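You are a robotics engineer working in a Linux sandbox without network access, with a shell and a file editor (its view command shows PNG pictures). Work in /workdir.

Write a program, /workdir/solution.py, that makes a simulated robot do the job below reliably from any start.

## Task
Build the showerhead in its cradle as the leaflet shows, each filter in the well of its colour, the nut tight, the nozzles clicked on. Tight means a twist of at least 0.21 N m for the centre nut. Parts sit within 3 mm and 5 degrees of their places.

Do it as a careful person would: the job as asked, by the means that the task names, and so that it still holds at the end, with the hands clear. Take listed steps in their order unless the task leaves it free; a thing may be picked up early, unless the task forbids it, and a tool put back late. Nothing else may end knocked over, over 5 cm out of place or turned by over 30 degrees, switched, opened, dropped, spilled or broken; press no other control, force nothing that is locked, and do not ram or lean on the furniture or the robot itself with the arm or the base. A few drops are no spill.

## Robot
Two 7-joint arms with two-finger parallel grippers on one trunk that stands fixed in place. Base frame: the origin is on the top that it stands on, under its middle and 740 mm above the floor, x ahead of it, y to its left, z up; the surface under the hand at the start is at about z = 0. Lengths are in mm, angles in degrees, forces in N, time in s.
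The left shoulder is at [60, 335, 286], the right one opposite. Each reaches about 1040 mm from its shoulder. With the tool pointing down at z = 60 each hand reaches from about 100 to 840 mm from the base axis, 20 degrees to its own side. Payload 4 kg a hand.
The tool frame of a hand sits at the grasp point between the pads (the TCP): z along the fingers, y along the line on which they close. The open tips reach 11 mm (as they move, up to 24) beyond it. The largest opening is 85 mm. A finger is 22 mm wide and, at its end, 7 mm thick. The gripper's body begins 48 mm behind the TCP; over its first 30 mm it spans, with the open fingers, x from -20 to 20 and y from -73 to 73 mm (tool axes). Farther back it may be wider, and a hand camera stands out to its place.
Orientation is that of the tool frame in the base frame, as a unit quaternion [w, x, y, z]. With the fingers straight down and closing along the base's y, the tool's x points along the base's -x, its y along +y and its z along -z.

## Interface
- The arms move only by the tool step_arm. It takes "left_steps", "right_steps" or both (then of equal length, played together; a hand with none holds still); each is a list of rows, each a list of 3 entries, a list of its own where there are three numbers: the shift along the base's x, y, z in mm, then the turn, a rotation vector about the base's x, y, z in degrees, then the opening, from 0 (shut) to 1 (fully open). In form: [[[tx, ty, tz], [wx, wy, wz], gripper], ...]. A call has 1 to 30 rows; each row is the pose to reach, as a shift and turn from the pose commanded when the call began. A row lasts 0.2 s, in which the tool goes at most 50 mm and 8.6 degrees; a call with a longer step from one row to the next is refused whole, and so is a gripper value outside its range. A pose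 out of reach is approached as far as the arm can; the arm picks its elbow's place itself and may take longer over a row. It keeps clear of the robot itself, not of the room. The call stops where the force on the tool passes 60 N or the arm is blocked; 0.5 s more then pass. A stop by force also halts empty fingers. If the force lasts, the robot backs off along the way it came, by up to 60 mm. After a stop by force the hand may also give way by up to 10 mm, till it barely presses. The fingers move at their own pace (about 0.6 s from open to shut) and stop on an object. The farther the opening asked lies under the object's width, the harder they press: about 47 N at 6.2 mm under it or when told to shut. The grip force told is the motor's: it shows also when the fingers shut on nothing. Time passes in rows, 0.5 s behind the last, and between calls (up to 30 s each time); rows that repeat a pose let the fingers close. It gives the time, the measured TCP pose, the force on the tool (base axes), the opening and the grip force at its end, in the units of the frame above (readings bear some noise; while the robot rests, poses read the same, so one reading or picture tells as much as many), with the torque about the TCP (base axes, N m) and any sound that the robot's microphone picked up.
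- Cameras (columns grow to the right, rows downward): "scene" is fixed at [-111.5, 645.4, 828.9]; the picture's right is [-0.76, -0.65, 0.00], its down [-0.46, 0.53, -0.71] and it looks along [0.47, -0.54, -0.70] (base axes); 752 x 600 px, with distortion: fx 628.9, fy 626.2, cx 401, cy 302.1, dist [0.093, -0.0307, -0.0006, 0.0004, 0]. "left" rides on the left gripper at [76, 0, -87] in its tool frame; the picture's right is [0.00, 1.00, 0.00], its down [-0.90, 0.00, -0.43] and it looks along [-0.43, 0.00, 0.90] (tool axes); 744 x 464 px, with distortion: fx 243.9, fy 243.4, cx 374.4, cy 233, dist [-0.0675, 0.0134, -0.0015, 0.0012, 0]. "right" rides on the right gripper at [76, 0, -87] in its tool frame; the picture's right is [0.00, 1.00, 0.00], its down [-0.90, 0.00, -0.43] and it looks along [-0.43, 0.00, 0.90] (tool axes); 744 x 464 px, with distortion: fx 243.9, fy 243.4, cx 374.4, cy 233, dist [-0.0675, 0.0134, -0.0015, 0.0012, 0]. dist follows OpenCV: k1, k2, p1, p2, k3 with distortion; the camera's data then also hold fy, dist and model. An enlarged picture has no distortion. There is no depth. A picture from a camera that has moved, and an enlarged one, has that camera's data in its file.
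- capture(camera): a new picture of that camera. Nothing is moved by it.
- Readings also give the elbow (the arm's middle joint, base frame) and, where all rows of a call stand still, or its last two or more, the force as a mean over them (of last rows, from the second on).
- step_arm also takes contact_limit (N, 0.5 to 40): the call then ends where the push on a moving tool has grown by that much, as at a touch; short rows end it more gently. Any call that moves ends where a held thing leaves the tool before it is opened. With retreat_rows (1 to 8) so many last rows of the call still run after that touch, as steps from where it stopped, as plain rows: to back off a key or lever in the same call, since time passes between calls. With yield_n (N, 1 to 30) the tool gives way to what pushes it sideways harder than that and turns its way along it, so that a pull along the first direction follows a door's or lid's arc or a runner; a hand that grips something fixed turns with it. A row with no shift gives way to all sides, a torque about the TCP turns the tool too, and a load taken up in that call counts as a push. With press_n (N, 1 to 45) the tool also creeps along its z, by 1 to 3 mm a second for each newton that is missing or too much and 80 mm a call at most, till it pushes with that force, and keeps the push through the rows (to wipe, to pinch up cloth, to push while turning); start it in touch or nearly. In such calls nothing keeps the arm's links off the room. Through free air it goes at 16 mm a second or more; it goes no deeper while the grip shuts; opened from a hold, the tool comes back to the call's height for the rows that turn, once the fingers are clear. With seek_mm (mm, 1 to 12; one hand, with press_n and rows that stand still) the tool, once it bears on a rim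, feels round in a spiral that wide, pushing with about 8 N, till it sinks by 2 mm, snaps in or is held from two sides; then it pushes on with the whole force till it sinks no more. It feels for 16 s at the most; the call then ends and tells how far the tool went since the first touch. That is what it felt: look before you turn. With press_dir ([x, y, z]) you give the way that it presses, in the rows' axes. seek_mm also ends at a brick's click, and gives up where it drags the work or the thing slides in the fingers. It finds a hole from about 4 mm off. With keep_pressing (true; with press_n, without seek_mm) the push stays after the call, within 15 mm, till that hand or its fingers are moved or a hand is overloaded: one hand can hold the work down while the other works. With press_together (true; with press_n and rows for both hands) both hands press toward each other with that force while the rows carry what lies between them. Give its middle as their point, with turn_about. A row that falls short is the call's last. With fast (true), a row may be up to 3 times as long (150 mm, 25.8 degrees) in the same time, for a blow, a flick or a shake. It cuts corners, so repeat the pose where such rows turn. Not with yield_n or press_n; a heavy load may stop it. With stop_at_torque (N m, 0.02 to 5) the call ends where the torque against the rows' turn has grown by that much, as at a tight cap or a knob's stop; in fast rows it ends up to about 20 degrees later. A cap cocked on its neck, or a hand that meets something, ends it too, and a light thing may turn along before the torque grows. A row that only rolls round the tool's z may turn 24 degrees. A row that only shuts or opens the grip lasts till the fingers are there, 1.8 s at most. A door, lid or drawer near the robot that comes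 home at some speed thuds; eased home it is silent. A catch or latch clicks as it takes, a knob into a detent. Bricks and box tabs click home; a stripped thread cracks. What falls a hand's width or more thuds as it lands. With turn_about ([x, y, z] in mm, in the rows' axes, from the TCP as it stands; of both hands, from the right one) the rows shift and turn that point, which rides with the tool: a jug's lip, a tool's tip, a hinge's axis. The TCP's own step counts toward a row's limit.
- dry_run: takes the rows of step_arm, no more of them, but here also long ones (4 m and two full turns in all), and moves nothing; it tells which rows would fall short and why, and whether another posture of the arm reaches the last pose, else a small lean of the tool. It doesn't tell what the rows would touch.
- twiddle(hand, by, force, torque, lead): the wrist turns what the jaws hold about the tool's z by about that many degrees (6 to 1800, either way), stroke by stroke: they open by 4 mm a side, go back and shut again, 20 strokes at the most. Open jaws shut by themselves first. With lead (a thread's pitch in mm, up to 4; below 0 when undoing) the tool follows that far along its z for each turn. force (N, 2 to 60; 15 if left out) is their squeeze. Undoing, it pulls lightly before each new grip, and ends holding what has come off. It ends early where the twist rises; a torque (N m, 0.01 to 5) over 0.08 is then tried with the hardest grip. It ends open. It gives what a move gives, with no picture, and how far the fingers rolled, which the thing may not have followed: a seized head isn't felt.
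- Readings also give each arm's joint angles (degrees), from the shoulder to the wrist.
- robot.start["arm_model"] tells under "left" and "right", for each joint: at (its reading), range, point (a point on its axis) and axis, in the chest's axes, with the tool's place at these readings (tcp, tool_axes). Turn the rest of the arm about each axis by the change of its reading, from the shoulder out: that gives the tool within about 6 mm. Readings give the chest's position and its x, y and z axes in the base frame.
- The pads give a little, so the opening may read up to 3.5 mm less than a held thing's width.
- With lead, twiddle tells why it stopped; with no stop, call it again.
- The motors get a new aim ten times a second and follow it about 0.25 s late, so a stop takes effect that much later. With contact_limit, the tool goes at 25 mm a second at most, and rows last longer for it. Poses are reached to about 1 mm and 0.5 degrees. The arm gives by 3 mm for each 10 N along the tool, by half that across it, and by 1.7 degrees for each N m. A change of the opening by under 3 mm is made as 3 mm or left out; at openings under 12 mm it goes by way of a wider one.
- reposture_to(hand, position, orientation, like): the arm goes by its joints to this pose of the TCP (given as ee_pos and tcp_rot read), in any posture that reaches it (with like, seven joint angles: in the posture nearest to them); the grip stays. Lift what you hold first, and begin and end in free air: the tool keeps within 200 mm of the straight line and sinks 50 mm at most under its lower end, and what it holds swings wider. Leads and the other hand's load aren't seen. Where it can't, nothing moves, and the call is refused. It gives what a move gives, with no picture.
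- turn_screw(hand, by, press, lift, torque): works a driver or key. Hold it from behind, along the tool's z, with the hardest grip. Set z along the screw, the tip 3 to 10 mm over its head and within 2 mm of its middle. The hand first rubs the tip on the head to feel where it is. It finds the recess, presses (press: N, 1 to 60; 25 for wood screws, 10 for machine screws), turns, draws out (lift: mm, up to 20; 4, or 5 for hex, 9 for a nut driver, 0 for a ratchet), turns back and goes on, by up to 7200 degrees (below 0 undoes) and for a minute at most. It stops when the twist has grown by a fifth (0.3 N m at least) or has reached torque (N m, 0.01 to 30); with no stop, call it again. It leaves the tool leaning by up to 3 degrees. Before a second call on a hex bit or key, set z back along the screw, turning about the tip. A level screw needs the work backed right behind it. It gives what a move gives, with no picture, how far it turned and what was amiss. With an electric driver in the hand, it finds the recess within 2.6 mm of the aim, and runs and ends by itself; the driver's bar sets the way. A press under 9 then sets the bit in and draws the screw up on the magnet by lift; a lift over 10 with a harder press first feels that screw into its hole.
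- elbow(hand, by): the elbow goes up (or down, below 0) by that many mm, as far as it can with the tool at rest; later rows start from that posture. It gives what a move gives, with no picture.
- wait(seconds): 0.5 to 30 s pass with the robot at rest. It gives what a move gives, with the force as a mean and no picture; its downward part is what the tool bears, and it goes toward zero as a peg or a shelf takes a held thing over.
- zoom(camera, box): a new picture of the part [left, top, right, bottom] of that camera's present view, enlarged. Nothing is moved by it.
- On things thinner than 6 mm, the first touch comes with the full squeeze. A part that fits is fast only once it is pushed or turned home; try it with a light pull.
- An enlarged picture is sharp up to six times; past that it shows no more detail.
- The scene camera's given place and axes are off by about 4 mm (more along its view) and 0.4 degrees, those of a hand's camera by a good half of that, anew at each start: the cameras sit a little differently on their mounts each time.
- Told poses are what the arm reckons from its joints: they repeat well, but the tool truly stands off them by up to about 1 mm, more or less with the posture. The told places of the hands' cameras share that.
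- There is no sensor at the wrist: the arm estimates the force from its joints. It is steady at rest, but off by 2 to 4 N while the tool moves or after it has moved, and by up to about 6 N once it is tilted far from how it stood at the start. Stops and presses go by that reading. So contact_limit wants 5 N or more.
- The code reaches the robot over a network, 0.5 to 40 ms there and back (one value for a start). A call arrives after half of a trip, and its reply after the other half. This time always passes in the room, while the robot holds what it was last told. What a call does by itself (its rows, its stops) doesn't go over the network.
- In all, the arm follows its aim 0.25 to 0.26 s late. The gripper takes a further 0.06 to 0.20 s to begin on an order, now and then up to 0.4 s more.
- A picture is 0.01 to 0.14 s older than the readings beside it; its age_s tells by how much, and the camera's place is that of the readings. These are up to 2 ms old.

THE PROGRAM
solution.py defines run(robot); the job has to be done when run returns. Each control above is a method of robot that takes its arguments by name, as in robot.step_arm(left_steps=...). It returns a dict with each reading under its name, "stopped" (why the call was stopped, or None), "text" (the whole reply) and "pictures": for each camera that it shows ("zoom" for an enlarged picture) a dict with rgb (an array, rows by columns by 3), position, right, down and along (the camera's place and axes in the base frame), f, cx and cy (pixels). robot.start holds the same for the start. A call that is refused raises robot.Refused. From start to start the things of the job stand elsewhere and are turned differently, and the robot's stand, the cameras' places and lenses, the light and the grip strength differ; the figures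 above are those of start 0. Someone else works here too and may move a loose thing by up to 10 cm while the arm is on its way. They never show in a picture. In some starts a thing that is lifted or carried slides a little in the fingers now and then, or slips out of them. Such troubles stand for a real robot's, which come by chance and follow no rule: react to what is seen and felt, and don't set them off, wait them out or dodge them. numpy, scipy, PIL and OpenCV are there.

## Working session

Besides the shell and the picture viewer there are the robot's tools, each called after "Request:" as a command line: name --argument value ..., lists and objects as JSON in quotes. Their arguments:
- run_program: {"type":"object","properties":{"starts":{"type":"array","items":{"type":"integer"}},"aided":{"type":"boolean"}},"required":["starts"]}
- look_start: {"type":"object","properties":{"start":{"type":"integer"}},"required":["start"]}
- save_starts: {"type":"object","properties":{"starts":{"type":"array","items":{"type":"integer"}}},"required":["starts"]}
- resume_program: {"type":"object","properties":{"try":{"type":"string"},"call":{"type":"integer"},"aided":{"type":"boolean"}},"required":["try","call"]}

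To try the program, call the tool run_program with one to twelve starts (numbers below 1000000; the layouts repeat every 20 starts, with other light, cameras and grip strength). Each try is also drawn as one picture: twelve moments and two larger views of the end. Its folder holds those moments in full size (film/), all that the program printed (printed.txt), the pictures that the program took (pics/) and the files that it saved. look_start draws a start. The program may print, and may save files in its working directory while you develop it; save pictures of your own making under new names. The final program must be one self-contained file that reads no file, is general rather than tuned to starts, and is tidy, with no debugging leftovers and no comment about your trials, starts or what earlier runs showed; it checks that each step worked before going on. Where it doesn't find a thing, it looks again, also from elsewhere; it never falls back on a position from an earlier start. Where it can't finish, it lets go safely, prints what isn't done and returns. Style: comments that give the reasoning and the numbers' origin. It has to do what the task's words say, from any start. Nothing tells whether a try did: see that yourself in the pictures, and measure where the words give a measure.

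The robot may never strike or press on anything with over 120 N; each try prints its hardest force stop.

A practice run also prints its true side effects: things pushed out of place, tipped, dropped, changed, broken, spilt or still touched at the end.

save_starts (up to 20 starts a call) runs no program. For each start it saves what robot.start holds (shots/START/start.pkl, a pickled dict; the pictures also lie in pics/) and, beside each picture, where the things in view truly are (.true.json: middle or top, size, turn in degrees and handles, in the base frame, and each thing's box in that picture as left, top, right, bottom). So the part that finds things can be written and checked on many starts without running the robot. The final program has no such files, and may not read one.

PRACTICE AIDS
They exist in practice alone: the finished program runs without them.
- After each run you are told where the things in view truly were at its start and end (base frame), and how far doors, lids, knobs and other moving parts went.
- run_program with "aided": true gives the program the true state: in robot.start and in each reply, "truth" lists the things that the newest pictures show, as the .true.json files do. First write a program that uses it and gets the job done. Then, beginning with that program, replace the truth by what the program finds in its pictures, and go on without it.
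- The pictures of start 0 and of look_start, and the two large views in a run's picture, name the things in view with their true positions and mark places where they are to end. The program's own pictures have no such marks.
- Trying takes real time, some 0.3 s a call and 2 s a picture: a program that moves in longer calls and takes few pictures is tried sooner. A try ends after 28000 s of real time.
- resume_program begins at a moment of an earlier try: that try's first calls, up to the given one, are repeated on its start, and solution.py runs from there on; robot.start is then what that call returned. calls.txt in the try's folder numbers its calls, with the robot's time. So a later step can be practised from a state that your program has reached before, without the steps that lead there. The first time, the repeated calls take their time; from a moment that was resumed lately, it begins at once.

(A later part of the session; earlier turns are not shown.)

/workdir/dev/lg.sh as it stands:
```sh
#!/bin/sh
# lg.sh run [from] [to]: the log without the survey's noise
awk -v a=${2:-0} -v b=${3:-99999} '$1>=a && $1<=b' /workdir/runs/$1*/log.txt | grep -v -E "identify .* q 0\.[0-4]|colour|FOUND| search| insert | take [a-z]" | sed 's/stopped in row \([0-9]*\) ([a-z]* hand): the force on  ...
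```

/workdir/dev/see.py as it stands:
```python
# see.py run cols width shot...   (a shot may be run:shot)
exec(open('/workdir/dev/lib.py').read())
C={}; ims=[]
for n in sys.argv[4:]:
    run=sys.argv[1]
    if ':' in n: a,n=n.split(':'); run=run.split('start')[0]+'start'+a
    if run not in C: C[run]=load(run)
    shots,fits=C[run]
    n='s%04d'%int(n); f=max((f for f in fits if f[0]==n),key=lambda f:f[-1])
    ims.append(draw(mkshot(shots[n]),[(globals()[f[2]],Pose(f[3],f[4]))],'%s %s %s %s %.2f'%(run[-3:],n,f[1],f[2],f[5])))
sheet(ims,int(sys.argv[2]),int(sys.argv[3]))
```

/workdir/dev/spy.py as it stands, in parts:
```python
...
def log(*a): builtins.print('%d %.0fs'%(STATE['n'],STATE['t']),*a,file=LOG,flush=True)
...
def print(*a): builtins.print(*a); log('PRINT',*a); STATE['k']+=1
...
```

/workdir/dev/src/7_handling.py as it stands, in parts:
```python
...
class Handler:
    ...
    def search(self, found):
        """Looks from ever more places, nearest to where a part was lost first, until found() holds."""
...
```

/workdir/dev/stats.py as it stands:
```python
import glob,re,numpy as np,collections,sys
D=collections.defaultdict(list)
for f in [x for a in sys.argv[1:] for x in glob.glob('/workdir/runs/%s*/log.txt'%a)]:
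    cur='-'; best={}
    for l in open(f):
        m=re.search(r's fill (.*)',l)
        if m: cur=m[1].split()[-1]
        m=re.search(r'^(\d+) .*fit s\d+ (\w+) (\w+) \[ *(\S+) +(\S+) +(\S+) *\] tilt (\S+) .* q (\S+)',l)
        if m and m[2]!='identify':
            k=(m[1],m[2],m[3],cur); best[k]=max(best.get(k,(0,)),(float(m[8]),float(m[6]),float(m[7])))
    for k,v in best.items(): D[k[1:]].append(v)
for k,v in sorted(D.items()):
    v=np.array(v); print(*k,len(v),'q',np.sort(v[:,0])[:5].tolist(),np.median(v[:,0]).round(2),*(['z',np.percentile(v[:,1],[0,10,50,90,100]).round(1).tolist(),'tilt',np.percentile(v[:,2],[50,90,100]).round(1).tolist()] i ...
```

Request:
run_program --starts '[232,233,234,235,236,237,238,239,243,245,247,249]'

```text
start 232: the program ran to its end; ended at 748 s after 496 calls; force stops 0; side effects: none; picture: runs/022_start232/film.png
truly, at the start (base frame, mm): post seal middle [311.0, 311.0, 12.0], turned 18.0 degrees; cotton filter middle [485.0, 225.0, 12.0], turned -108.0 degrees; carbon filter middle [191.0, -61.0, 12.0], turned 46.0 degrees; citrus filter middle [87.0, 99.0, 12.0], turned -62.0 degrees; mineral filter middle [479.0, 99.0, 12.0], turned 76.0 degrees; diffuser disc middle [344.0, 120.0, 8.0], turned -86.0 degrees; spray plate middle [383.0, -276.0, 18.0], turned -172.0 degrees; nozzle middle [549.0, -261.0, 8.0], turned -65.0 degrees; nozzle middle [357.0, 29.0, 8.0], turned -107.0 degrees; nozzle middle [293.0, -231.0, 8.0], turned -88.0 degrees; nozzle middle [412.0, -493.0, 8.0], turned -94.0 degrees; nozzle middle [177.0, -396.0, 8.0], turned 42.0 degrees; nozzle middle [499.0, 14.0, 8.0], turned 102.0 degrees; centre nut middle [233.0, 23.0, 8.0], turned -126.0 degrees; showerhead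 body middle [394.0, -100.0, 48.0], turned -90.0 degrees; shower leaflet middle [682.0, 188.0, 133.0], turned -102.0 degrees
truly, at the end (base frame, mm): post seal middle [320.0, -100.0, 30.0], turned -39.0 degrees; cotton filter middle [341.0, -122.0, 30.0], turned -79.0 degrees; carbon filter middle [341.0, -77.0, 30.0], turned -30.0 degrees; citrus filter middle [296.0, -76.0, 30.0], turned -136.0 degrees; mineral filter middle [296.0, -121.0, 30.0], turned -150.0 degrees; diffuser disc middle [319.0, -100.0, 50.0], turned -104.0 degrees; spray plate middle [319.0, -100.0, 55.0], turned -151.0 degrees; nozzle middle [288.0, -118.0, 70.0], turned -36.0 degrees; nozzle middle [320.0, -64.0, 70.0], turned -63.0 degrees; nozzle middle [351.0, -83.0, 70.0], turned -89.0 degrees; nozzle middle [350.0, -119.0, 70.0], turned -124.0 degrees; nozzle middle [319.0, -136.0, 70.0], turned 172.0 degrees; nozzle middle [288.0, -82.0, 70.0], turned -49.0 degrees; centre nut middle [319.0, -99.0, 81.0], turned -159.0 degrees; showerhead body middle [394.0, -100.0, 48.0], turned -91.0 degrees
nozzle: the nozzle was not reached (no clear way for the right hand); trying again
The showerhead is built.

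start 233: the program ran to its end; ended at 1165 s after 954 calls; force stops 0; side effects: none; picture: runs/022_start233/film.png
truly, at the start (base frame, mm): post seal middle [210.0, -89.0, 12.0], turned -61.0 degrees; cotton filter middle [293.0, 162.0, 12.0], turned 149.0 degrees; carbon filter middle [171.0, 324.0, 12.0], turned 18.0 degrees; citrus filter middle [347.0, 231.0, 12.0], turned 8.0 degrees; mineral filter middle [217.0, 126.0, 12.0], turned -111.0 degrees; diffuser disc middle [276.0, 335.0, 8.0], turned -103.0 degrees; spray plate middle [517.0, -194.0, 18.0], turned -117.0 degrees; nozzle middle [175.0, 74.0, 8.0], turned -137.0 degrees; nozzle middle [326.0, -92.0, 8.0], turned -128.0 degrees; nozzle middle [355.0, -223.0, 8.0], turned -127.0 degrees; nozzle middle [262.0, -224.0, 8.0], turned -30.0 degrees; nozzle middle [131.0, 101.0, 8.0], turned 172.0 degrees; nozzle middle [504.0, 157.0, 8.0], turned -34.0 degrees; centre nut middle [393.0, -85.0, 8.0], turned -54.0 degrees; shower leaflet middle [647.0, 380.0, 133.0], turned -93.0 degrees; showerhead body middle [394.0, 50.0, 48.0], turned -90.0 degrees
truly, at the end (base frame, mm): post seal middle [320.0, 49.0, 30.0], turned -32.0 degrees; cotton filter middle [342.0, 27.0, 30.0], turned 140.0 degrees; carbon filter middle [342.0, 73.0, 30.0], turned 138.0 degrees; citrus filter middle [297.0, 72.0, 30.0], turned -40.0 degrees; mineral filter middle [297.0, 27.0, 30.0], turned 164.0 degrees; diffuser disc middle [320.0, 50.0, 50.0], turned -157.0 degrees; spray plate middle [320.0, 49.0, 55.0], turned -90.0 degrees; nozzle middle [289.0, 67.0, 70.0], turned -62.0 degrees; nozzle middle [351.0, 67.0, 70.0], turned -9.0 degrees; nozzle middle [351.0, 31.0, 70.0], turned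 -67.0 degrees; nozzle middle [320.0, 13.0, 70.0], turned -45.0 degrees; nozzle middle [289.0, 31.0, 70.0], turned 111.0 degrees; nozzle middle [320.0, 85.0, 70.0], turned -55.0 degrees; centre nut middle [320.0, 50.0, 81.0], turned -69.0 degrees
The showerhead is built.

start 234: the program ran to its end; ended at 732 s after 529 calls; force stops 0; side effects: none; picture: runs/022_start234/film.png
truly, at the start (base frame, mm): post seal middle [145.0, 231.0, 12.0], turned 118.0 degrees; cotton filter middle [330.0, 213.0, 12.0], turned 61.0 degrees; carbon filter middle [397.0, 290.0, 12.0], turned 36.0 degrees; citrus filter middle [203.0, 187.0, 12.0], turned -1.0 degrees; mineral filter middle [240.0, 291.0, 12.0], turned 60.0 degrees; diffuser disc middle [312.0, 401.0, 8.0], turned 51.0 degrees; spray plate middle [286.0, -136.0, 18.0], turned 3.0 degrees; nozzle middle [512.0, -71.0, 8.0], turned 47.0 degrees; nozzle middle [209.0, 74.0, 8.0], turned -48.0 degrees; nozzle middle [119.0, 25.0, 8.0], turned -112.0 degrees; nozzle middle [417.0, -29.0, 8.0], turned -18.0 degrees; nozzle middle [116.0, -134.0, 8.0], turned -13.0 degrees; nozzle middle [443.0, -73.0, 8.0], turned -171.0 degrees; centre nut middle [336.0, 286.0, 8.0], turned -79.0 degrees; showerhead body middle [394.0, 100.0, 48.0], turned -90.0 degrees; shower leaflet middle [683.0, 363.0, 133.0], turned -81.0 degrees
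truly, at the end (base frame, mm): post seal middle [321.0, 101.0, 30.0], turned 176.0 degrees; cotton filter middle [343.0, 78.0, 30.0], turned 136.0 degrees; carbon filter middle [343.0, 123.0, 30.0], turned 10.0 degrees; citrus filter middle [298.0, 123.0, 30.0], turned 57.0 degrees; mineral filter middle [298.0, 77.0, 30.0], turned 154.0 degrees; diffuser disc middle [321.0, 100.0, 50.0], turned -23.0 degrees; spray plate middle [320.0, 100.0, 55.0], turned 30.0 degrees; nozzle middle [320.0, 64.0, 70.0], turned -44.0 degrees; nozzle middle [352.0, 118.0, 70.0], turned -2.0 degrees; nozzle middle [289.0, 119.0, 70.0], turned -2.0 degrees; nozzle middle [321.0, 136.0, 70.0], turned -109.0 degrees; nozzle middle [352.0, 82.0, 70.0], turned 76.0 degrees; nozzle middle [289.0, 83.0, 70.0], turned -95.0 degrees; centre nut middle [321.0, 100.0, 81.0], turned -132.0 degrees; showerhead body middle [395.0, 100.0, 48.0], turned -90.0 degrees
carbon filter: the carbon filter was not between the fingers; trying again
nozzle: the nozzle does not go home; trying again
The showerhead is built.

start 235: the program ran to its end; ended at 569 s after 218 calls; force stops 0; side effects: none; picture: runs/022_start235/film.png
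truly, at the start (base frame, mm): post seal middle [272.0, 387.0, 12.0], turned 57.0 degrees; cotton filter middle [465.0, 405.0, 12.0], turned 12.0 degrees; carbon filter middle [471.0, 308.0, 12.0], turned 124.0 degrees; citrus filter middle [408.0, 463.0, 12.0], turned 44.0 degrees; mineral filter middle [412.0, 561.0, 12.0], turned 78.0 degrees; diffuser disc middle [643.0, 382.0, 8.0], turned -158.0 degrees; spray plate middle [245.0, -118.0, 18.0], turned 18.0 degrees; nozzle middle [402.0, -29.0, 8.0], turned 94.0 degrees; nozzle middle [496.0, 213.0, 8.0], turned 11.0 degrees; nozzle middle [188.0, 205.0, 8.0], turned 139.0 degrees; nozzle middle [388.0, 35.0, 8.0], turned -25.0 degrees; nozzle middle [219.0, 131.0, 8.0], turned -76.0 degrees; nozzle middle [531.0, 243.0, 8.0], turned 14.0 degrees; centre nut middle [309.0, 344.0, 8.0], turned -101.0 degrees; showerhead body middle [420.0, 145.0, 48.0], turned -135.0 degrees
truly, at the end (base frame, mm): post seal middle [367.0, 199.0, 30.0], turned -7.0 degrees; cotton filter middle [367.0, 166.0, 30.0], turned -79.0 degrees; carbon filter middle [471.0, 308.0, 12.0], turned 124.0 degrees; citrus filter middle [408.0, 463.0, 12.0], turned 44.0 degrees; mineral filter middle [412.0, 561.0, 12.0], turned 78.0 degrees; diffuser disc middle [643.0, 382.0, 8.0], turned -158.0 degrees; spray plate middle [245.0, -118.0, 18.0], turned 18.0 degrees; nozzle middle [402.0, -29.0, 8.0], turned 94.0 degrees; nozzle middle [496.0, 213.0, 8.0], turned 11.0 degrees; nozzle middle [188.0, 205.0, 8.0], turned 139.0 degrees; nozzle middle [388.0, 35.0, 8.0], turned -25.0 degrees; nozzle middle [219.0, 131.0, 8.0], turned -76.0 degrees; nozzle middle [531.0, 243.0, 8.0], turned 14.0 degrees; centre nut middle [309.0, 344.0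, 8.0], turned -101.0 degrees; hose clips box middle [304.0, -488.0, 35.0], turned -131.0 degrees; showerhead body middle [420.0, 146.0, 48.0], turned -135.0 degrees
cotton filter: the cotton filter is not to be seen on its seat; trying again
Stopped, because the cotton filter is nowhere to be seen. Not fitted: cotton filter, carbon filter, citrus filter, mineral filter, diffuser disc, spray plate, centre nut, nozzle, nozzle, nozzle, nozzle, nozzle, nozzle.

start 236: the program ran to its end; ended at 787 s after 543 calls; force stops 1, the hardest at 76 N; side effects: none; picture: runs/022_start236/film.png
truly, at the start (base frame, mm): post seal middle [283.0, 350.0, 12.0], turned 7.0 degrees; cotton filter middle [171.0, 231.0, 12.0], turned 58.0 degrees; carbon filter middle [355.0, 206.0, 12.0], turned -98.0 degrees; citrus filter middle [239.0, -39.0, 12.0], turned -12.0 degrees; mineral filter middle [284.0, 280.0, 12.0], turned -145.0 degrees; diffuser disc middle [371.0, 324.0, 8.0], turned 90.0 degrees; spray plate middle [222.0, -310.0, 18.0], turned 54.0 degrees; nozzle middle [388.0, -62.0, 8.0], turned 14.0 degrees; nozzle middle [440.0, 3.0, 8.0], turned -21.0 degrees; nozzle middle [262.0, -133.0, 8.0], turned -37.0 degrees; nozzle middle [332.0, -223.0, 8.0], turned 79.0 degrees; nozzle middle [168.0, -77.0, 8.0], turned -141.0 degrees; nozzle middle [393.0, -16.0, 8.0], turned -68.0 degrees; centre nut middle [402.0, 470.0, 8.0], turned 152.0 degrees; showerhead body middle [394.0, 100.0, 48.0], turned -90.0 degrees; shower leaflet middle [645.0, 443.0, 133.0], turned -101.0 degrees
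truly, at the end (base frame, mm): spray plate middle [320.0, 99.0, 55.0], turned 91.0 degrees; nozzle middle [288.0, 117.0, 70.0], turned 75.0 degrees; nozzle middle [319.0, 135.0, 70.0], turned -21.0 degrees; nozzle middle [320.0, 63.0, 70.0], turned 38.0 degrees; nozzle middle [351.0, 82.0, 70.0], turned -160.0 degrees; nozzle middle [289.0, 81.0, 70.0], turned 42.0 degrees; nozzle middle [351.0, 118.0, 70.0], turned 7.0 degrees; centre nut middle [319.0, 99.0, 81.0], turned 86.0 degrees; showerhead body middle [394.0, 100.0, 48.0], turned -90.0 degrees
nozzle: stopped in row 10 (left hand): the held thing left the tool; the commanded pose is now the measured one; trying again
The showerhead is built.

start 237: the program ran to its end; ended at 889 s after 651 calls; force stops 0; side effects: none; picture: runs/022_start237/film.png
truly, at the start (base frame, mm): post seal middle [232.0, 175.0, 12.0], turned 158.0 degrees; carbon filter middle [224.0, 27.0, 12.0], turned 161.0 degrees; citrus filter middle [139.0, 256.0, 12.0], turned -107.0 degrees; mineral filter middle [309.0, 213.0, 12.0], turned -102.0 degrees; diffuser disc middle [353.0, 81.0, 8.0], turned -87.0 degrees; spray plate middle [441.0, -413.0, 18.0], turned 73.0 degrees; nozzle middle [282.0, -360.0, 8.0], turned 120.0 degrees; nozzle middle [155.0, -63.0, 8.0], turned 175.0 degrees; nozzle middle [309.0, -209.0, 8.0], turned -29.0 degrees; nozzle middle [426.0, -235.0, 8.0], turned 16.0 degrees; nozzle middle [471.0, -231.0, 8.0], turned 46.0 degrees; nozzle middle [234.0, -243.0, 8.0], turned 84.0 degrees; centre nut middle [171.0, 75.0, 8.0], turned 3.0 degrees; shower leaflet middle [668.0, 182.0, 133.0], turned -98.0 degrees; showerhead body middle [394.0, -100.0, 48.0], turned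 -90.0 degrees
truly, at the end (base frame, mm): post seal middle [319.0, -100.0, 30.0], turned 125.0 degrees; cotton filter middle [342.0, -124.0, 30.0], turned 47.0 degrees; carbon filter middle [341.0, -78.0, 30.0], turned 86.0 degrees; citrus filter middle [296.0, -79.0, 30.0], turned -101.0 degrees; mineral filter middle [297.0, -124.0, 30.0], turned 138.0 degrees; diffuser disc middle [319.0, -102.0, 50.0], turned -71.0 degrees; spray plate middle [320.0, -102.0, 56.0], turned 91.0 degrees; nozzle middle [282.0, -360.0, 8.0], turned 120.0 degrees; nozzle middle [230.0, 19.0, 8.0], turned -140.0 degrees; nozzle middle [351.0, -83.0, 70.0], turned -58.0 degrees; nozzle middle [330.0, 40.0, 8.0], turned 63.0 degrees; nozzle middle [471.0, -231.0, 8.0], turned 46.0 degrees; nozzle middle [234.0, -243.0, 8.0], turned 84.0 degrees; centre nut middle [319.0, -101.0, 81.0], turned -22.0 degrees; showerhead body middle [394.0, -100.0, 48.0], turned -89.0 degrees
Stopped, because the nozzle would not go onto its seat. Not fitted: nozzle, nozzle, nozzle, nozzle, nozzle.

start 238: the program ran to its end; ended at 896 s after 635 calls; force stops 0; side effects: none; picture: runs/022_start238/film.png
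truly, at the start (base frame, mm): post seal middle [55.0, 189.0, 12.0], turned -157.0 degrees; cotton filter middle [271.0, 412.0, 12.0], turned 143.0 degrees; carbon filter middle [369.0, 250.0, 12.0], turned -168.0 degrees; citrus filter middle [145.0, 9.0, 12.0], turned -99.0 degrees; mineral filter middle [149.0, 146.0, 12.0], turned -58.0 degrees; diffuser disc middle [374.0, 339.0, 8.0], turned -173.0 degrees; spray plate middle [462.0, -75.0, 18.0], turned 160.0 degrees; nozzle middle [114.0, 198.0, 8.0], turned -99.0 degrees; nozzle middle [261.0, 318.0, 8.0], turned 143.0 degrees; nozzle middle [302.0, -199.0, 8.0], turned -76.0 degrees; nozzle middle [305.0, -9.0, 8.0], turned 93.0 degrees; nozzle middle [295.0, -73.0, 8.0], turned -20.0 degrees; nozzle middle [103.0, 133.0, 8.0], turned -94.0 degrees; centre nut middle [218.0, 244.0, 8.0], turned -55.0 degrees; shower leaflet middle [579.0, 440.0, 133.0], turned -84.0 degrees; showerhead body middle [344.0, 150.0, 48.0], turned -90.0 degrees
truly, at the end (base frame, mm): spray plate middle [269.0, 150.0, 56.0], turned 147.0 degrees; nozzle middle [301.0, 167.0, 70.0], turned -114.0 degrees; nozzle middle [271.0, 186.0, 70.0], turned 6.0 degrees; nozzle middle [300.0, 131.0, 70.0], turned 41.0 degrees; nozzle middle [237.0, 133.0, 70.0], turned 60.0 degrees; nozzle middle [268.0, 114.0, 70.0], turned 53.0 degrees; nozzle middle [239.0, 169.0, 70.0], turned -38.0 degrees; centre nut middle [270.0, 150.0, 81.0], turned -84.0 degrees; showerhead body middle [344.0, 150.0, 48.0], turned -90.0 degrees; shower leaflet middle [579.0, 440.0, 133.0], turned -84.0 degrees
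cotton filter: the cotton filter is no longer where it was; trying again
spray plate: stopped in row 5 (left hand): the held thing left the tool; the commanded pose is now the measured one; trying again
nozzle: stopped in row 4 (left hand): the held thing left the tool; the commanded pose is now the measured one; trying again
nozzle: the nozzle is no longer where it was; trying again
nozzle: the nozzle is no longer where it was; trying again
nozzle: the nozzle is no longer where it was; trying again
nozzle: the nozzle does not go home; trying again
The showerhead is built.
DEV ABORT

start 239: the program ran to its end; ended at 772 s after 687 calls; force stops 1, the hardest at 60 N; side effects: none; picture: runs/022_start239/film.png
truly, at the start (base frame, mm): post seal middle [414.0, 245.0, 12.0], turned 93.0 degrees; cotton filter middle [339.0, 136.0, 12.0], turned 130.0 degrees; carbon filter middle [480.0, 13.0, 12.0], turned -125.0 degrees; citrus filter middle [187.0, 270.0, 12.0], turned 172.0 degrees; mineral filter middle [250.0, 63.0, 12.0], turned 49.0 degrees; diffuser disc middle [125.0, 61.0, 8.0], turned 115.0 degrees; spray plate middle [442.0, -324.0, 18.0], turned -120.0 degrees; nozzle middle [173.0, -63.0, 8.0], turned 133.0 degrees; nozzle middle [160.0, -108.0, 8.0], turned -89.0 degrees; nozzle middle [300.0, -352.0, 8.0], turned -10.0 degrees; nozzle middle [293.0, -279.0, 8.0], turned 5.0 degrees; nozzle middle [313.0, 19.0, 8.0], turned -28.0 degrees; nozzle middle [218.0, -192.0, 8.0], turned -37.0 degrees; centre nut middle [368.0, 63.0, 8.0], turned -23.0 degrees; showerhead body middle [394.0, -100.0, 48.0], turned -90.0 degrees; shower leaflet middle [689.0, 184.0, 133.0], turned -84.0 degrees
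truly, at the end (base frame, mm): post seal middle [320.0, -100.0, 30.0], turned 36.0 degrees; cotton filter middle [342.0, -123.0, 30.0], turned 113.0 degrees; carbon filter middle [342.0, -78.0, 30.0], turned 129.0 degrees; citrus filter middle [296.0, -78.0, 30.0], turned -128.0 degrees; mineral filter middle [297.0, -123.0, 30.0], turned 20.0 degrees; diffuser disc middle [319.0, -100.0, 50.0], turned 64.0 degrees; spray plate middle [319.0, -100.0, 55.0], turned -89.0 degrees; nozzle middle [288.0, -82.0, 70.0], turned -151.0 degrees; nozzle middle [288.0, -118.0, 70.0], turned 14.0 degrees; nozzle middle [350.0, -118.0, 70.0], turned -39.0 degrees; nozzle middle [319.0, -136.0, 70.0], turned -84.0 degrees; nozzle middle [350.0, -82.0, 70.0], turned -57.0 degrees; nozzle middle [318.0, -64.0, 70.0], turned -35.0 degrees; centre nut middle [319.0, -101.0, 81.0], turned -40.0 degrees; showerhead body middle [394.0, -100.0, 48.0], turned -90.0 degrees
nozzle: no hand can get to the showerhead; trying again
The showerhead is built.

start 243: the program ran to its end; ended at 702 s after 465 calls; force stops 1, the hardest at 60 N; side effects: none; picture: runs/022_start243/film.png
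truly, at the start (base frame, mm): post seal middle [191.0, 133.0, 12.0], turned -47.0 degrees; cotton filter middle [164.0, 332.0, 12.0], turned 106.0 degrees; carbon filter middle [162.0, 80.0, 12.0], turned 169.0 degrees; citrus filter middle [357.0, 263.0, 12.0], turned -87.0 degrees; mineral filter middle [502.0, 169.0, 12.0], turned 145.0 degrees; diffuser disc middle [414.0, 389.0, 8.0], turned 53.0 degrees; spray plate middle [353.0, -258.0, 18.0], turned -40.0 degrees; nozzle middle [281.0, 109.0, 8.0], turned -154.0 degrees; nozzle middle [197.0, -197.0, 8.0], turned -179.0 degrees; nozzle middle [193.0, -51.0, 8.0], turned -134.0 degrees; nozzle middle [385.0, -112.0, 8.0], turned 20.0 degrees; nozzle middle [405.0, 177.0, 8.0], turned 175.0 degrees; nozzle middle [335.0, 112.0, 8.0], turned 124.0 degrees; centre nut middle [126.0, 217.0, 8.0], turned -131.0 degrees; showerhead body middle [394.0, 0.0, 48.0], turned -90.0 degrees; shower leaflet middle [685.0, 290.0, 133.0], turned -85.0 degrees
truly, at the end (base frame, mm): spray plate middle [319.0, 0.0, 55.0], turned -30.0 degrees; nozzle middle [320.0, 36.0, 70.0], turned -139.0 degrees; nozzle middle [319.0, -36.0, 70.0], turned 170.0 degrees; nozzle middle [288.0, 18.0, 70.0], turned 121.0 degrees; nozzle middle [288.0, -18.0, 70.0], turned 96.0 degrees; nozzle middle [350.0, -19.0, 70.0], turned -171.0 degrees; nozzle middle [351.0, 17.0, 70.0], turned 92.0 degrees; centre nut middle [320.0, 0.0, 81.0], turned -161.0 degrees
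nozzle: the nozzle is no longer where it was; trying again
The showerhead is built.

start 245: the program ran to its end; ended at 774 s after 518 calls; force stops 1, the hardest at 60 N; side effects: none; picture: runs/022_start245/film.png
truly, at the start (base frame, mm): post seal middle [237.0, 296.0, 12.0], turned -100.0 degrees; cotton filter middle [285.0, 224.0, 12.0], turned -118.0 degrees; carbon filter middle [88.0, 191.0, 12.0], turned -34.0 degrees; citrus filter middle [117.0, 113.0, 12.0], turned -164.0 degrees; mineral filter middle [141.0, 336.0, 12.0], turned 141.0 degrees; diffuser disc middle [387.0, 362.0, 8.0], turned -65.0 degrees; spray plate middle [304.0, -80.0, 18.0], turned 118.0 degrees; nozzle middle [334.0, -245.0, 8.0], turned -23.0 degrees; nozzle middle [199.0, -59.0, 8.0], turned 53.0 degrees; nozzle middle [439.0, 15.0, 8.0], turned -7.0 degrees; nozzle middle [117.0, 4.0, 8.0], turned 112.0 degrees; nozzle middle [188.0, 2.0, 8.0], turned 16.0 degrees; nozzle middle [355.0, 223.0, 8.0], turned -25.0 degrees; centre nut middle [407.0, 266.0, 8.0], turned 169.0 degrees; shower leaflet middle [613.0, 401.0, 133.0], turned -100.0 degrees; showerhead body middle [344.0, 100.0, 48.0], turned -90.0 degrees
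truly, at the end (base frame, mm): spray plate middle [271.0, 100.0, 55.0], turned 150.0 degrees; nozzle middle [302.0, 82.0, 70.0], turned 36.0 degrees; nozzle middle [240.0, 82.0, 70.0], turned 143.0 degrees; nozzle middle [271.0, 64.0, 70.0], turned 172.0 degrees; nozzle middle [302.0, 118.0, 70.0], turned -158.0 degrees; nozzle middle [240.0, 118.0, 70.0], turned 87.0 degrees; nozzle middle [271.0, 136.0, 70.0], turned -116.0 degrees; centre nut middle [271.0, 100.0, 81.0], turned 111.0 degrees; showerhead body middle [345.0, 100.0, 48.0], turned -90.0 degrees; shower leaflet middle [613.0, 401.0, 133.0], turned -100.0 degrees
nozzle: the nozzle is no longer where it was; trying again
The showerhead is built.

start 247: the program ran to its end; ended at 727 s after 516 calls; force stops 0; side effects: none; picture: runs/022_start247/film.png
truly, at the start (base frame, mm): post seal middle [339.0, 369.0, 12.0], turned -75.0 degrees; cotton filter middle [398.0, 517.0, 12.0], turned -107.0 degrees; carbon filter middle [330.0, 266.0, 12.0], turned -124.0 degrees; citrus filter middle [423.0, 441.0, 12.0], turned 22.0 degrees; mineral filter middle [434.0, 346.0, 12.0], turned 124.0 degrees; diffuser disc middle [473.0, 239.0, 8.0], turned 149.0 degrees; spray plate middle [29.0, 174.0, 18.0], turned 160.0 degrees; nozzle middle [240.0, 308.0, 8.0], turned 34.0 degrees; nozzle middle [82.0, -63.0, 8.0], turned -128.0 degrees; nozzle middle [266.0, 279.0, 8.0], turned 125.0 degrees; nozzle middle [197.0, -113.0, 8.0], turned 40.0 degrees; nozzle middle [130.0, -202.0, 8.0], turned 167.0 degrees; nozzle middle [171.0, 193.0, 8.0], turned -127.0 degrees; centre nut middle [218.0, -47.0, 8.0], turned 83.0 degrees; showerhead body middle [350.0, 75.0, 48.0],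 turned -135.0 degrees; shower leaflet middle [725.0, 184.0, 133.0], turned -140.0 degrees
truly, at the end (base frame, mm): post seal middle [297.0, 126.0, 30.0], turned -112.0 degrees; cotton filter middle [297.0, 95.0, 30.0], turned 136.0 degrees; carbon filter middle [329.0, 126.0, 30.0], turned -77.0 degrees; citrus filter middle [296.0, 158.0, 30.0], turned -95.0 degrees; mineral filter middle [265.0, 127.0, 30.0], turned 125.0 degrees; diffuser disc middle [296.0, 127.0, 50.0], turned 108.0 degrees; spray plate middle [297.0, 127.0, 55.0], turned 105.0 degrees; nozzle middle [288.0, 162.0, 70.0], turned -19.0 degrees; nozzle middle [271.0, 101.0, 70.0], turned -23.0 degrees; nozzle middle [322.0, 152.0, 70.0], turned -176.0 degrees; nozzle middle [262.0, 136.0, 70.0], turned 130.0 degrees; nozzle middle [306.0, 92.0, 70.0], turned 92.0 degrees; nozzle middle [331.0, 117.0, 70.0], turned 144.0 degrees; centre nut middle [297.0, 126.0, 81.0], turned 65.0 degrees; hose clips box middle [234.0, -559.0, 35.0], turned -131.0 degrees; showerhead body middle [350.0, 74.0, 48.0], turned -135.0 degrees
The showerhead is built.

start 249: the program ran to its end; ended at 793 s after 567 calls; force stops 0; side effects: none; picture: runs/022_start249/film.png
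truly, at the start (base frame, mm): post seal middle [253.0, 448.0, 12.0], turned -102.0 degrees; cotton filter middle [240.0, 165.0, 12.0], turned -16.0 degrees; carbon filter middle [330.0, 215.0, 12.0], turned 80.0 degrees; citrus filter middle [119.0, 125.0, 12.0], turned -34.0 degrees; mineral filter middle [310.0, 143.0, 12.0], turned -85.0 degrees; diffuser disc middle [194.0, 266.0, 8.0], turned -98.0 degrees; spray plate middle [420.0, -243.0, 18.0], turned 68.0 degrees; nozzle middle [291.0, -264.0, 8.0], turned 51.0 degrees; nozzle middle [227.0, -218.0, 8.0], turned 29.0 degrees; nozzle middle [489.0, -85.0, 8.0], turned -113.0 degrees; nozzle middle [244.0, -345.0, 8.0], turned 160.0 degrees; nozzle middle [63.0, -165.0, 8.0], turned -178.0 degrees; nozzle middle [183.0, -169.0, 8.0], turned -23.0 degrees; centre nut middle [338.0, -71.0, 8.0], turned -7.0 degrees; shower leaflet middle [591.0, 368.0, 133.0], turned -88.0 degrees; showerhead body middle [344.0, 50.0, 48.0], turned -90.0 degrees
truly, at the end (base frame, mm): post seal middle [270.0, 51.0, 30.0], turned 175.0 degrees; cotton filter middle [292.0, 28.0, 30.0], turned -16.0 degrees; carbon filter middle [292.0, 73.0, 30.0], turned 140.0 degrees; citrus filter middle [247.0, 74.0, 30.0], turned 10.0 degrees; mineral filter middle [247.0, 29.0, 30.0], turned -131.0 degrees; diffuser disc middle [269.0, 51.0, 50.0], turned -97.0 degrees; spray plate middle [269.0, 51.0, 55.0], turned 89.0 degrees; nozzle middle [268.0, 15.0, 70.0], turned -39.0 degrees; nozzle middle [238.0, 70.0, 70.0], turned 103.0 degrees; nozzle middle [269.0, 87.0, 70.0], turned -69.0 degrees; nozzle middle [300.0, 33.0, 70.0], turned -46.0 degrees; nozzle middle [238.0, 34.0, 70.0], turned -119.0 degrees; nozzle middle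 [300.0, 69.0, 70.0], turned -84.0 degrees; centre nut middle [269.0, 51.0, 81.0], turned -18.0 degrees; shower leaflet middle [591.0, 368.0, 133.0], turned -88.0 degrees
The showerhead is built.
```

```bash
cd /workdir; python3 dev/stats.py 022 | grep -E "check|carrier"; echo == 237; L=$(grep "fill nozzle" runs/022_start237/log.txt | head -1 | cut -d' ' -f1); dev/lg.sh 022_start237 $L | grep -v -E "take|measure_grip" | head -34; echo == 235;  grep -E "check FILTER" runs/022_start235/log.txt | sort -k15 | head -2
```

```text
check DIFFUSER disc 13 q [0.68, 0.73, 0.73, 0.74, 0.74] 0.75 z [40.4, 40.8, 41.6, 42.3, 42.7] tilt [0.6, 2.4, 3.1]
check FILTER filter 45 q [0.0, 0.77, 0.78, 0.78, 0.79] 0.85 z [17.3, 17.8, 18.5, 18.9, 19.3] tilt [0.3, 0.7, 14.0]
check NOZZLE nozzle 132 q [0.81, 0.82, 0.82, 0.82, 0.83] 0.9 z [61.0, 61.8, 65.1, 68.0, 69.0] tilt [0.3, 0.5, 1.7]
check NUT nut 54 q [0.68, 0.72, 0.74, 0.74, 0.75] 0.81 z [71.5, 72.4, 74.4, 78.4, 78.8] tilt [0.3, 0.5, 0.6]
check PLATE plate 12 q [0.59, 0.66, 0.67, 0.67, 0.67] 0.68 z [37.4, 37.4, 38.1, 38.6, 38.6] tilt [0.2, 0.3, 0.3]
check SEAL seal 25 q [0.8, 0.82, 0.83, 0.83, 0.83] 0.88 z [16.1, 17.0, 20.7, 69.0, 69.9] tilt [0.3, 2.4, 2.6]
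measure_carrier BODY - 12 q [0.59, 0.73, 0.75, 0.77, 0.78] 0.8 z [-1.3, -1.2, -0.5, -0.3, -0.2] tilt [0.1, 0.2, 0.3]
measure_carrier BODY disc 11 q [0.62, 0.72, 0.74, 0.74, 0.77] 0.78 z [-1.4, -1.3, -0.6, -0.3, -0.1] tilt [0.1, 0.2, 0.3]
measure_carrier BODY filter 86 q [0.57, 0.58, 0.58, 0.58, 0.58] 0.66 z [-1.2, -0.6, -0.3, 0.0, 0.5] tilt [0.1, 0.3, 0.3]
measure_carrier BODY plate 11 q [0.64, 0.64, 0.65, 0.65, 0.69] 0.71 z [-2.2, -1.6, -1.2, -0.4, -0.3] tilt [0.2, 0.3, 0.4]
measure_carrier BODY seal 12 q [0.58, 0.74, 0.75, 0.79, 0.79] 0.8 z [-1.1, -0.8, -0.4, -0.1, 0.4] tilt [0.1, 0.2, 0.3]
measure_carrier PLATE nozzle 79 q [0.63, 0.63, 0.63, 0.65, 0.65] 0.68 z [36.3, 36.4, 37.2, 37.6, 38.3] tilt [0.2, 0.3, 0.4]
measure_carrier PLATE nut 11 q [0.65, 0.66, 0.66, 0.67, 0.67] 0.68 z [36.8, 37.6, 38.1, 38.3, 38.5] tilt [0.1, 0.2, 0.2]
== 237
259 486s fill nozzle
261 491s chose it right cost 0.8 lean 0 head 60 open 38 [ 310. -209. 27.] failed 0
262 491s look_closely NOZZLE [ 309.7 -209.1 -0.3] tilt 0.0 yaw 31.2 q 0.96 
262 491s look_closely NOZZLE [ 309.7 -209.1 13.2] tilt 179.9 yaw 25.7 q 0.52 
264 494s touch 10 [310.6, -209.3, 26.6] 39.8
268 498s chose the showerhead right cost 0.7 lean 0 head 30 open 0 [353. -83. 89.] failed 0
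270 498s measure_carrier PLATE [ 321.9 -100.8 36.8] tilt 0.1 yaw 29.7 q 0.68 (1.0s)
274 504s touch 8 stop4 [353.2, -82.5, 94.3] 19.9
274 504s push_home nozzle nozzle
277 506s check NOZZLE [353.6 -82.8 67.5] tilt 0.2 yaw 61.2 q 0.94 
285 516s HEARD snap
286 517s press 7 calls; off goal [-0.2 0.1 4.3] peak [-3.8, 0.3, 17.5]
288 518s check NOZZLE [353.5 -83.3 62.1] tilt 0.6 yaw 61.1 q 0.93 
288 518s fill nozzle
290 523s chose it right cost 0.1 lean 0 head 15 open 38 [ 427. -236. 27.] failed 0
291 523s look_closely NOZZLE [ 426.6 -235.2 -0.4] tilt 0.0 yaw 16.3 q 0.96 
291 523s look_closely NOZZLE [ 426.6 -235.2 13.1] tilt 179.9 yaw -17.8 q 0.52 
293 526s touch 10 [426.2, -235.3, 26.8] 37.8
297 532s chose the showerhead right cost 1.3 lean 0 head 90 open 0 [322. -65. 88.] failed 0
299 532s measure_carrier PLATE [ 322. -101.1 36.7] tilt 0.1 yaw 29.7 q 0.69 
303 536s touch 8 stop4 [322.5, -64.7, 94.8] 19.9
307 539s touch 8 stop4 [322.3, -64.7, 95.4] 19.9
311 542s touch 8 stop4 [322.3, -64.7, 95.8] 19.9
312 543s set_down
314 546s chose a free spot on the table right cost 0.5 lean 0 head 60 open 0 [330. 40. 27.] failed 0
316 548s touch 7 stop6 [330.0, 40.3, 27.0] 19.9
320 553s chose it right cost 0.1 lean 0 head 60 open 38 [330. 41. 27.] failed 0
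321 553s look_closely NOZZLE [330.3 40. -0.7] tilt 0.1 yaw 61.5 q 0.95 
321 553s look_closely NOZZLE [330.5 40.2 13.5] tilt 179.8 yaw 98.4 q 0.53 
323 556s touch 10 [330.1, 40.0, 26.6] 37.4
327 561s chose the showerhead right cost 1.2 lean 0 head 90 open 0 [322. -65. 88.] failed 0
329 561s measure_carrier PLATE [ 321.8 -101.8 36.7] tilt 0.2 yaw 30.2 q 0.69 
333 565s touch 8 stop4 [322.0, -65.4, 95.6] 19.9
337 568s touch 8 stop4 [322.5, -65.3, 95.9] 19.9
== 235
130 166s  fit s0130 check FILTER [363.9 166.3  18.8] tilt 14.0 yaw -17.1 q 0.00  (0.0s)
130 166s  fit s0130 check FILTER [364.2 164.9  18.8] tilt 14.0 yaw -17.4 q 0.00  (0.0s)
```

```bash
cd /workdir; cat > dev/tr.sh <<'E'
#!/bin/sh
# tr.sh run from to: the calls, shortened
sed -n "$2,$3p" /workdir/runs/$1/trace.txt | sed -E "s/\[[-0-9., ]{34,}\]//; s/'head pan[^']*',? ?//; s/step_arm \{'(.)[a-z]*_steps': /\1/; s/; the commanded pose.*//; s/the force on the tool changed by as much as was asked/contact/; s/\[-?0.[01], -?0.[01], -?0.[01]\]/0/g; s/ \[\]$//" | cut -c1-${W:-220}
E
chmod +x dev/tr.sh; for n in 236 239 243 245; do echo == $n; L=$(grep -n -E "passed|60 N|over the limit|too hard|force.*limit" runs/022_start$n/trace.txt | grep -v "contact_limit" | head -1 | cut -d: -f1); [ -n "$L" ] && dev/tr.sh 022_start$n $((L-4)) $((L+1)); done
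```

```text
== 236
503 r(3, [-0.9, -0.5, -2.5], 0, 0.0)} -> 740.9 [322.8, 64.9, 105.9] [0.8, -4.1, 34.5] 0.0 29.9 
504 r(3, [-0.8, -0.7, -2.5], 0, 0.0)} -> 742.0 [322.6, 64.6, 105.6] [2.3, -3.2, 39.2] 0.0 30.1 
505 r(3, [-0.5, -0.4, -2.5], 0, 0.0)} -> 743.1 [322.7, 64.7, 105.5] [1.9, -3.8, 42.9] 0.0 30.0 
506 r(3, [-0.6, -0.5, -2.5], 0, 0.0)} -> 744.2 [322.6, 64.3, 105.2] [2.2, -4.1, 46.5] 0.0 30.0 
507 r(3, [-0.5, -0.3, -2.5], 0, 0.0)} -> 745.4 [321.1, 63.6, 100.9] [0.0, 0.2, 2.5] 0.0 29.7  ['heard: snap', 'stopped in row 3 (right hand): the force on the tool passed its limit at 76 N (the readings are from after th
508 r(2, 0, [-0.7, 0.2, -0.2], 0.0)} -> 746.3 [321.1, 63.9, 100.9] [0.4, 0.8, 0.4] 0.0 32.2 
== 239
630 l(3, [-0.4, 0.7, -2.5], 0, 0.0)} -> 708.8 [320.7, -136.1, 106.0] [2.2, 2.1, 29.5] 0.0 29.6 
631 l(3, [-0.5, 0.7, -2.5], 0, 0.0)} -> 709.9 [320.7, -135.8, 105.9] [2.2, 1.5, 32.2] 0.0 29.5 
632 l(3, [-0.5, 0.4, -2.5], 0, 0.0)} -> 711.0 [320.9, -135.8, 105.7] [1.8, 2.9, 37.2] 0.0 29.6 
633 l(3, [-0.7, 0.6, -2.5], 0, 0.0)} -> 712.2 [320.9, -135.7, 105.7] [3.0, 2.7, 40.1] 0.0 29.7 
634 l(3, [-0.6, 0.5, -2.5], 0, 0.0)} -> 713.7 [319.5, -134.9, 101.2] [-1.3, 0.1, 1.2] 0.0 32.3  ['heard: snap', 'stopped in row 3 (left hand): the force on the tool passed its limit at 60 N (the readings are from after t
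635 l(2, 0, [1.1, 0.8, 0.3], 0.0)} -> 714.6 [319.2, -134.6, 101.1] [-0.9, -1.1, 1.2] 0.0 32.0 
== 243
426 l(3, [-0.3, 0.7, -2.5], 0, 0.0)} -> 661.5 [320.2, -35.9, 106.2] [-2.3, 1.1, 34.6] 0.0 37.0 
427 l(3, [-0.5, 0.5, -2.5], 0, 0.0)} -> 662.6 [320.0, -35.7, 106.0] [-2.1, 0.2, 36.0] 0.0 37.0 
428 l(3, [-0.3, 0.3, -2.5], 0, 0.0)} -> 663.7 [320.0, -35.7, 105.9] [-2.8, 1.3, 42.3] 0.0 36.7 
429 l(3, [-0.4, 0.4, -2.5], 0, 0.0)} -> 664.8 [320.0, -35.9, 105.8] [-3.7, 2.6, 48.5] 0.0 36.4 
430 l(2, [4.6, -4.8, 24.7], 0, 0.0)} -> 665.6 [318.5, -34.9, 101.0] [-2.1, 0.8, 2.0] 0.0 37.0  ['heard: snap', 'stopped in row 2 (left hand): the force on the tool passed its limit at 60 N (the readings are from after th
431 l(4, [1.0, -0.5, 38.6], [0.4, 0.2, -0.0], 28.0)} -> 666.9 [319.1, -35.7, 139.5] [-2.2, 0.3, -0.8] 28.1 0.0 
== 245
510 l(3, [-0.4, 0.3, -2.5], 0, 0.0)} -> 765.0 [302.0, 81.7, 106.0] [-3.7, 2.0, 31.4] 0.0 31.6 
511 l(3, [-0.3, 0.4, -2.5], 0, 0.0)} -> 766.2 [302.1, 81.6, 105.8] [-4.3, 2.7, 35.9] 0.0 32.0 
512 l(3, [-0.5, 0.5, -2.5], 0, 0.0)} -> 767.3 [302.1, 81.6, 105.8] [-3.9, 2.7, 40.5] 0.0 31.6 
513 l(3, [-0.5, 0.5, -2.5], 0, 0.0)} -> 768.5 [302.0, 81.6, 105.7] [-3.7, 3.3, 47.4] 0.0 31.6 
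514 l(2, [2.3, -3.2, 20.2], 0, 0.0)} -> 769.1 [301.4, 82.4, 100.8] [-0.9, 0.6, 3.0] 0.0 32.3  ['heard: snap', 'stopped in row 1 (left hand): the force on the tool passed its limit at 60 N (the readings are from after the
515 l(4, [0.5, -0.6, 39.3], [-0.2, 0.2, -0.1], 28.0)} -> 770.5 [302.1, 81.4, 139.6] [-1.4, 0.1, 1.2] 28.0 0.1 
```

```bash
cd /workdir; cat > dev/noz.py <<'E'
import re,sys,glob,numpy as np
for d in sorted(x for a in sys.argv[1:] for x in glob.glob('/workdir/runs/%s*'%a)):
    out=[];cur='';snap=''
    for l in open(d+'/log.txt'):
        if 's fill ' in l:
            cur=l.split()[-1]
            if cur=='nozzle': out.append('|')
        if cur!='nozzle': continue
        if 'HEARD snap' in l: snap='*'
        m=re.search(r'chose the showerhead (.)',l)
        if m: out.append(m[1])
        m=re.search(r'press (\d+) calls.*peak \[(.*)\]',l)
        if m: out.append('%s%s:%.0f'%(snap,m[1],float(m[2].split(',')[2]))); snap=''
    print(d[-3:],*out)
E
python3 dev/noz.py 022; grep -n "does not go home" runs/022_start234/log.txt | head -1
```

```text
232 | r *8:26 | r *8:24 | r *7:19 11:51 | r *7:22 | r *6:20 11:53 | r *8:23
233 | l l l l *9:31 | l *8:22 | l *6:18 | r *8:27 | l *8:24 | l *9:25
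234 | l *8:28 | l *7:26 | l *6:21 | l *6:20 | l *7:20 | l 10:47 11:54 *7:24 l
235
236 | l *8:21 | l *6:18 10:52 | l *7:26 | r *10:27 | r *14:2 | r *9:23
237 | r *7:18 | r r r r r r r r r r r r
238 | r *9:20 | l *8:29 | r *8:21 | r *12:34 | r 13:49 13:49 *11:32 r | r *12:32
239 | r *7:20 | l *7:17 | l *7:16 13:49 | l *9:22 | l *13:1 | r *7:21
243 | r r *10:31 | r *11:34 | r *7:21 | r *7:24 | l *12:48 | l *9:24
245 | l *6:16 11:53 | l *7:23 | l *7:27 | l *7:24 | l *9:31 | l *10:47
247 | r *9:24 | r *10:27 | l *7:25 | l *7:22 | l *7:23 | l 10:49 *7:20
249 | l *7:22 | l *7:22 | l *6:17 | l *7:22 | l *7:21 | r r r r *9:27
669:524 728s   setback in push_home the nozzle does not go home
```

```bash
cd /workdir; dev/lg.sh 022_start234 470 530 | grep -E "check|press|carrier|touch|HEARD"; W=100 dev/tr.sh 022_start234 483 524 | grep -v zoom | sed -E 's/\(([0-9]+), .*\)\} ->//' | awk 'NR%2==0'; dev/lg.sh 022_start238 540 610 | grep -E "check|press|carrier|touch|HEARD"
```

```text
472 673s touch 10 [117.3, -133.4, 27.0] 37.8
478 678s measure_carrier PLATE [319.4 102.4 36.9] tilt 0.4 yaw 29.7 q 0.69 
482 683s touch 8 stop4 [350.3, 83.6, 94.6] 19.5
485 686s check NOZZLE [350.6 83.1 66.7] tilt 0.2 yaw 76.2 q 0.83 
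497 699s press 10 calls; off goal [ 0.5 -0.2 9.4] peak [-5.3, 1.5, 47.1]
499 700s check NOZZLE [350.9 83. 66.3] tilt 0.2 yaw 76.4 q 0.85 
512 715s press 11 calls; off goal [-0.9 -0.6 8.6] peak [-6.9, 0.3, 53.8]
514 716s check NOZZLE [350.8 83.6 65.9] tilt 0.2 yaw 76.5 q 0.84 
522 726s HEARD snap
523 727s press 7 calls; off goal [ 0.4 -0.3 4.1] peak [-3.7, 1.9, 24.4]
527 729s check NOZZLE [350.8 83.6 61.5] tilt 0.2 yaw 76.5 q 0.85 
484 l 685.7 [350.4, 84.2, 139.8] [-1.1, -0.9, -0.1] 28.5 0.0 
487 l 688.6 [350.5, 83.8, 107.6] [-0.8, 0.0, 0.4] 0.0 33.7 
489 l 690.8 [350.7, 84.0, 106.2] [-2.2, 0.5, 7.1] 0.0 34.5 
491 l 693.0 [350.9, 83.8, 106.0] [-3.0, 1.9, 18.6] 0.0 35.0 
493 l 695.2 [351.0, 83.7, 105.8] [-2.8, 1.1, 29.3] 0.0 34.6 
495 l 697.4 [351.1, 83.5, 105.6] [-4.3, 2.3, 40.5] 0.0 35.1 
497 l 699.4 [351.1, 83.8, 106.0] [-2.0, -0.9, 2.0] 0.0 35.0 
500 l 702.2 [350.4, 84.0, 139.8] [-1.1, -0.1, 0.2] 0.0 36.1 
502 l 704.4 [350.3, 83.7, 106.1] [-1.3, -0.4, 3.3] 0.0 35.2 
504 l 706.6 [350.5, 83.6, 105.9] [-4.0, -0.3, 14.2] 0.0 34.5 
506 l 708.9 [350.7, 83.5, 105.7] [-5.4, -0.6, 25.5] 0.0 35.2 
508 l 711.1 [350.7, 83.5, 105.6] [-5.3, 0.1, 36.1] 0.0 34.6 
510 l 713.3 [350.5, 83.5, 105.5] [-6.8, -0.1, 47.2] 0.0 35.1 
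512 l 715.3 [349.7, 83.4, 105.2] [-0.5, 0.0, 1.4] 0.0 35.7 
515 l 718.2 [350.6, 84.0, 139.4] [-1.2, 0.0, 1.2] 0.0 36.5 
517 l 720.4 [350.7, 83.6, 105.3] [-1.4, 0.3, 3.9] 0.0 34.9 
519 l 722.6 [350.7, 83.6, 105.1] [-2.3, 0.8, 14.9] 0.0 34.9 
521 l 724.9 [351.2, 84.1, 103.5] [-2.7, 2.1, 24.4] 0.0 35.2 
523 l 726.9 [351.0, 83.7, 100.7] [-1.4, 1.4, 2.5] 0.0 34.9 
543 796s measure_carrier PLATE [268.1 149.8 38.2] tilt 0.2 yaw 27.2 q 0.63 
547 800s touch 8 stop4 [266.1, 114.2, 95.6] 19.7
550 803s check NOZZLE [266.2 114.7 69. ] tilt 0.2 yaw 52.5 q 0.93 
565 820s press 13 calls; off goal [0.4 0.2 8. ] peak [-1.6, -6.9, 49.2]
567 821s check NOZZLE [266.6 114.5 68. ] tilt 1.4 yaw 52.5 q 0.93 
582 839s press 13 calls; off goal [ 0.2 -0.1 7.8] peak [-1.1, -6.6, 49.4]
584 840s check NOZZLE [267.1 114.2 67.8] tilt 1.6 yaw 52.6 q 0.93 
596 855s HEARD snap
597 856s press 11 calls; off goal [-0.7 -1.8 2.6] peak [-2.7, -5.3, 32.4]
601 858s check NOZZLE [267.4 113.2 62.2] tilt 0.3 yaw 52.6 q 0.93 
606 864s touch 10 [300.8, -199.5, 26.8] 38.0
```

```bash
cd /workdir; dev/lg.sh 022_start235 112 130 | head -12;  dev/tr.sh 022_start235 125 130; for f in runs/022*/log.txt; do echo $f $(awk '/ fill /{k=$(NF-1) $NF} /set_down$/{c[k]++} END{for(x in c) printf "%s:%d ",x,c[x]}' $f); done; python3 dev/see.py 022_start235 2 600 125 130
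```

```text
112 145s press 11 calls; off goal [-0.1 -0.3 3.1] peak [-3.5, 4.3, 50.0]
114 146s check SEAL [367.5 198.3 19.4] tilt 0.1 yaw -15.7 q 0.96 
114 146s fill cotton filter
116 150s chose it left cost 0.3 lean 0 head 0 open 42 [467. 404. 37.] failed 0
117 150s look_closely FILTER [464.4 404.5 0.9] tilt 0.2 yaw 11.8 q 0.89 
119 153s touch 10 [464.7, 404.6, 36.6] 42.0
123 160s chose the showerhead left cost 1.3 lean 0 head -90 open 0 [367. 167. 54.] failed 0
124 160s measure_grip FILTER [366.8 166.7 39.1] tilt 0.5 yaw -78.6 q 0.83 grip [ 0.2 0. 36.5] swing 0.1
125 160s measure_carrier BODY [367.6 198.4 0.5] tilt 0.2 yaw -46.6 q 0.80 
127 163s touch 8 stop6 [366.4, 166.5, 54.9] 23.6
127 163s push_home cotton filter cotton filter
130 166s check FILTER [366.8 166.3 18.4] tilt 0.0 yaw -16.6 q 0.00 
125 zoom {'camera': 'left', 'box': [198, 205, 551, 425]} -> 
126 l(1, [-0.4, -0.3, -8.6], [0.2, -0.0, -0.0], 0.0)} -> 161.5 [366.8, 167.2, 66.2] [-0.6, 0.6, 0.5] 23.6 48.5 
127 l(6, [-0.0, -0.2, -17.5], 0, 0.0), 'contact_limit': 8} -> 163.3 [366.4, 166.5, 54.9] [-0.4, 0.1, 0.9] 23.6 48.1  ["stopped in row 6 (left hand): contact
128 l(2, 0, 0, 29.0)} -> 164.4 [366.9, 166.4, 54.7] [0.1, 0.1, 0.7] 29.2 0.2 
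129 l(4, [0.0, 0.0, 45.0], 0, 29.0)} -> 165.7 [367.0, 166.4, 100.3] [-1.0, 0.4, 0.6] 29.2 0.0 
130 zoom {'camera': 'left', 'box': [313, 196, 437, 274]} -> 
runs/022_start232/log.txt fillnozzle:2
runs/022_start233/log.txt diffuserdisc:1 cottonfilter:5 fillnozzle:4 carbonfilter:8
runs/022_start234/log.txt fillnozzle:1 mineralfilter:1
runs/022_start235/log.txt postseal:1
runs/022_start236/log.txt postseal:1 fillnozzle:1 sprayplate:1
runs/022_start237/log.txt citrusfilter:1 fillnozzle:12
runs/022_start238/log.txt fillnozzle:3
runs/022_start239/log.txt fillnozzle:3
runs/022_start243/log.txt cottonfilter:1 fillnozzle:1
runs/022_start245/log.txt postseal:1 fillnozzle:1 mineralfilter:1
runs/022_start247/log.txt fillnozzle:2
runs/022_start249/log.txt postseal:1 fillnozzle:4
```

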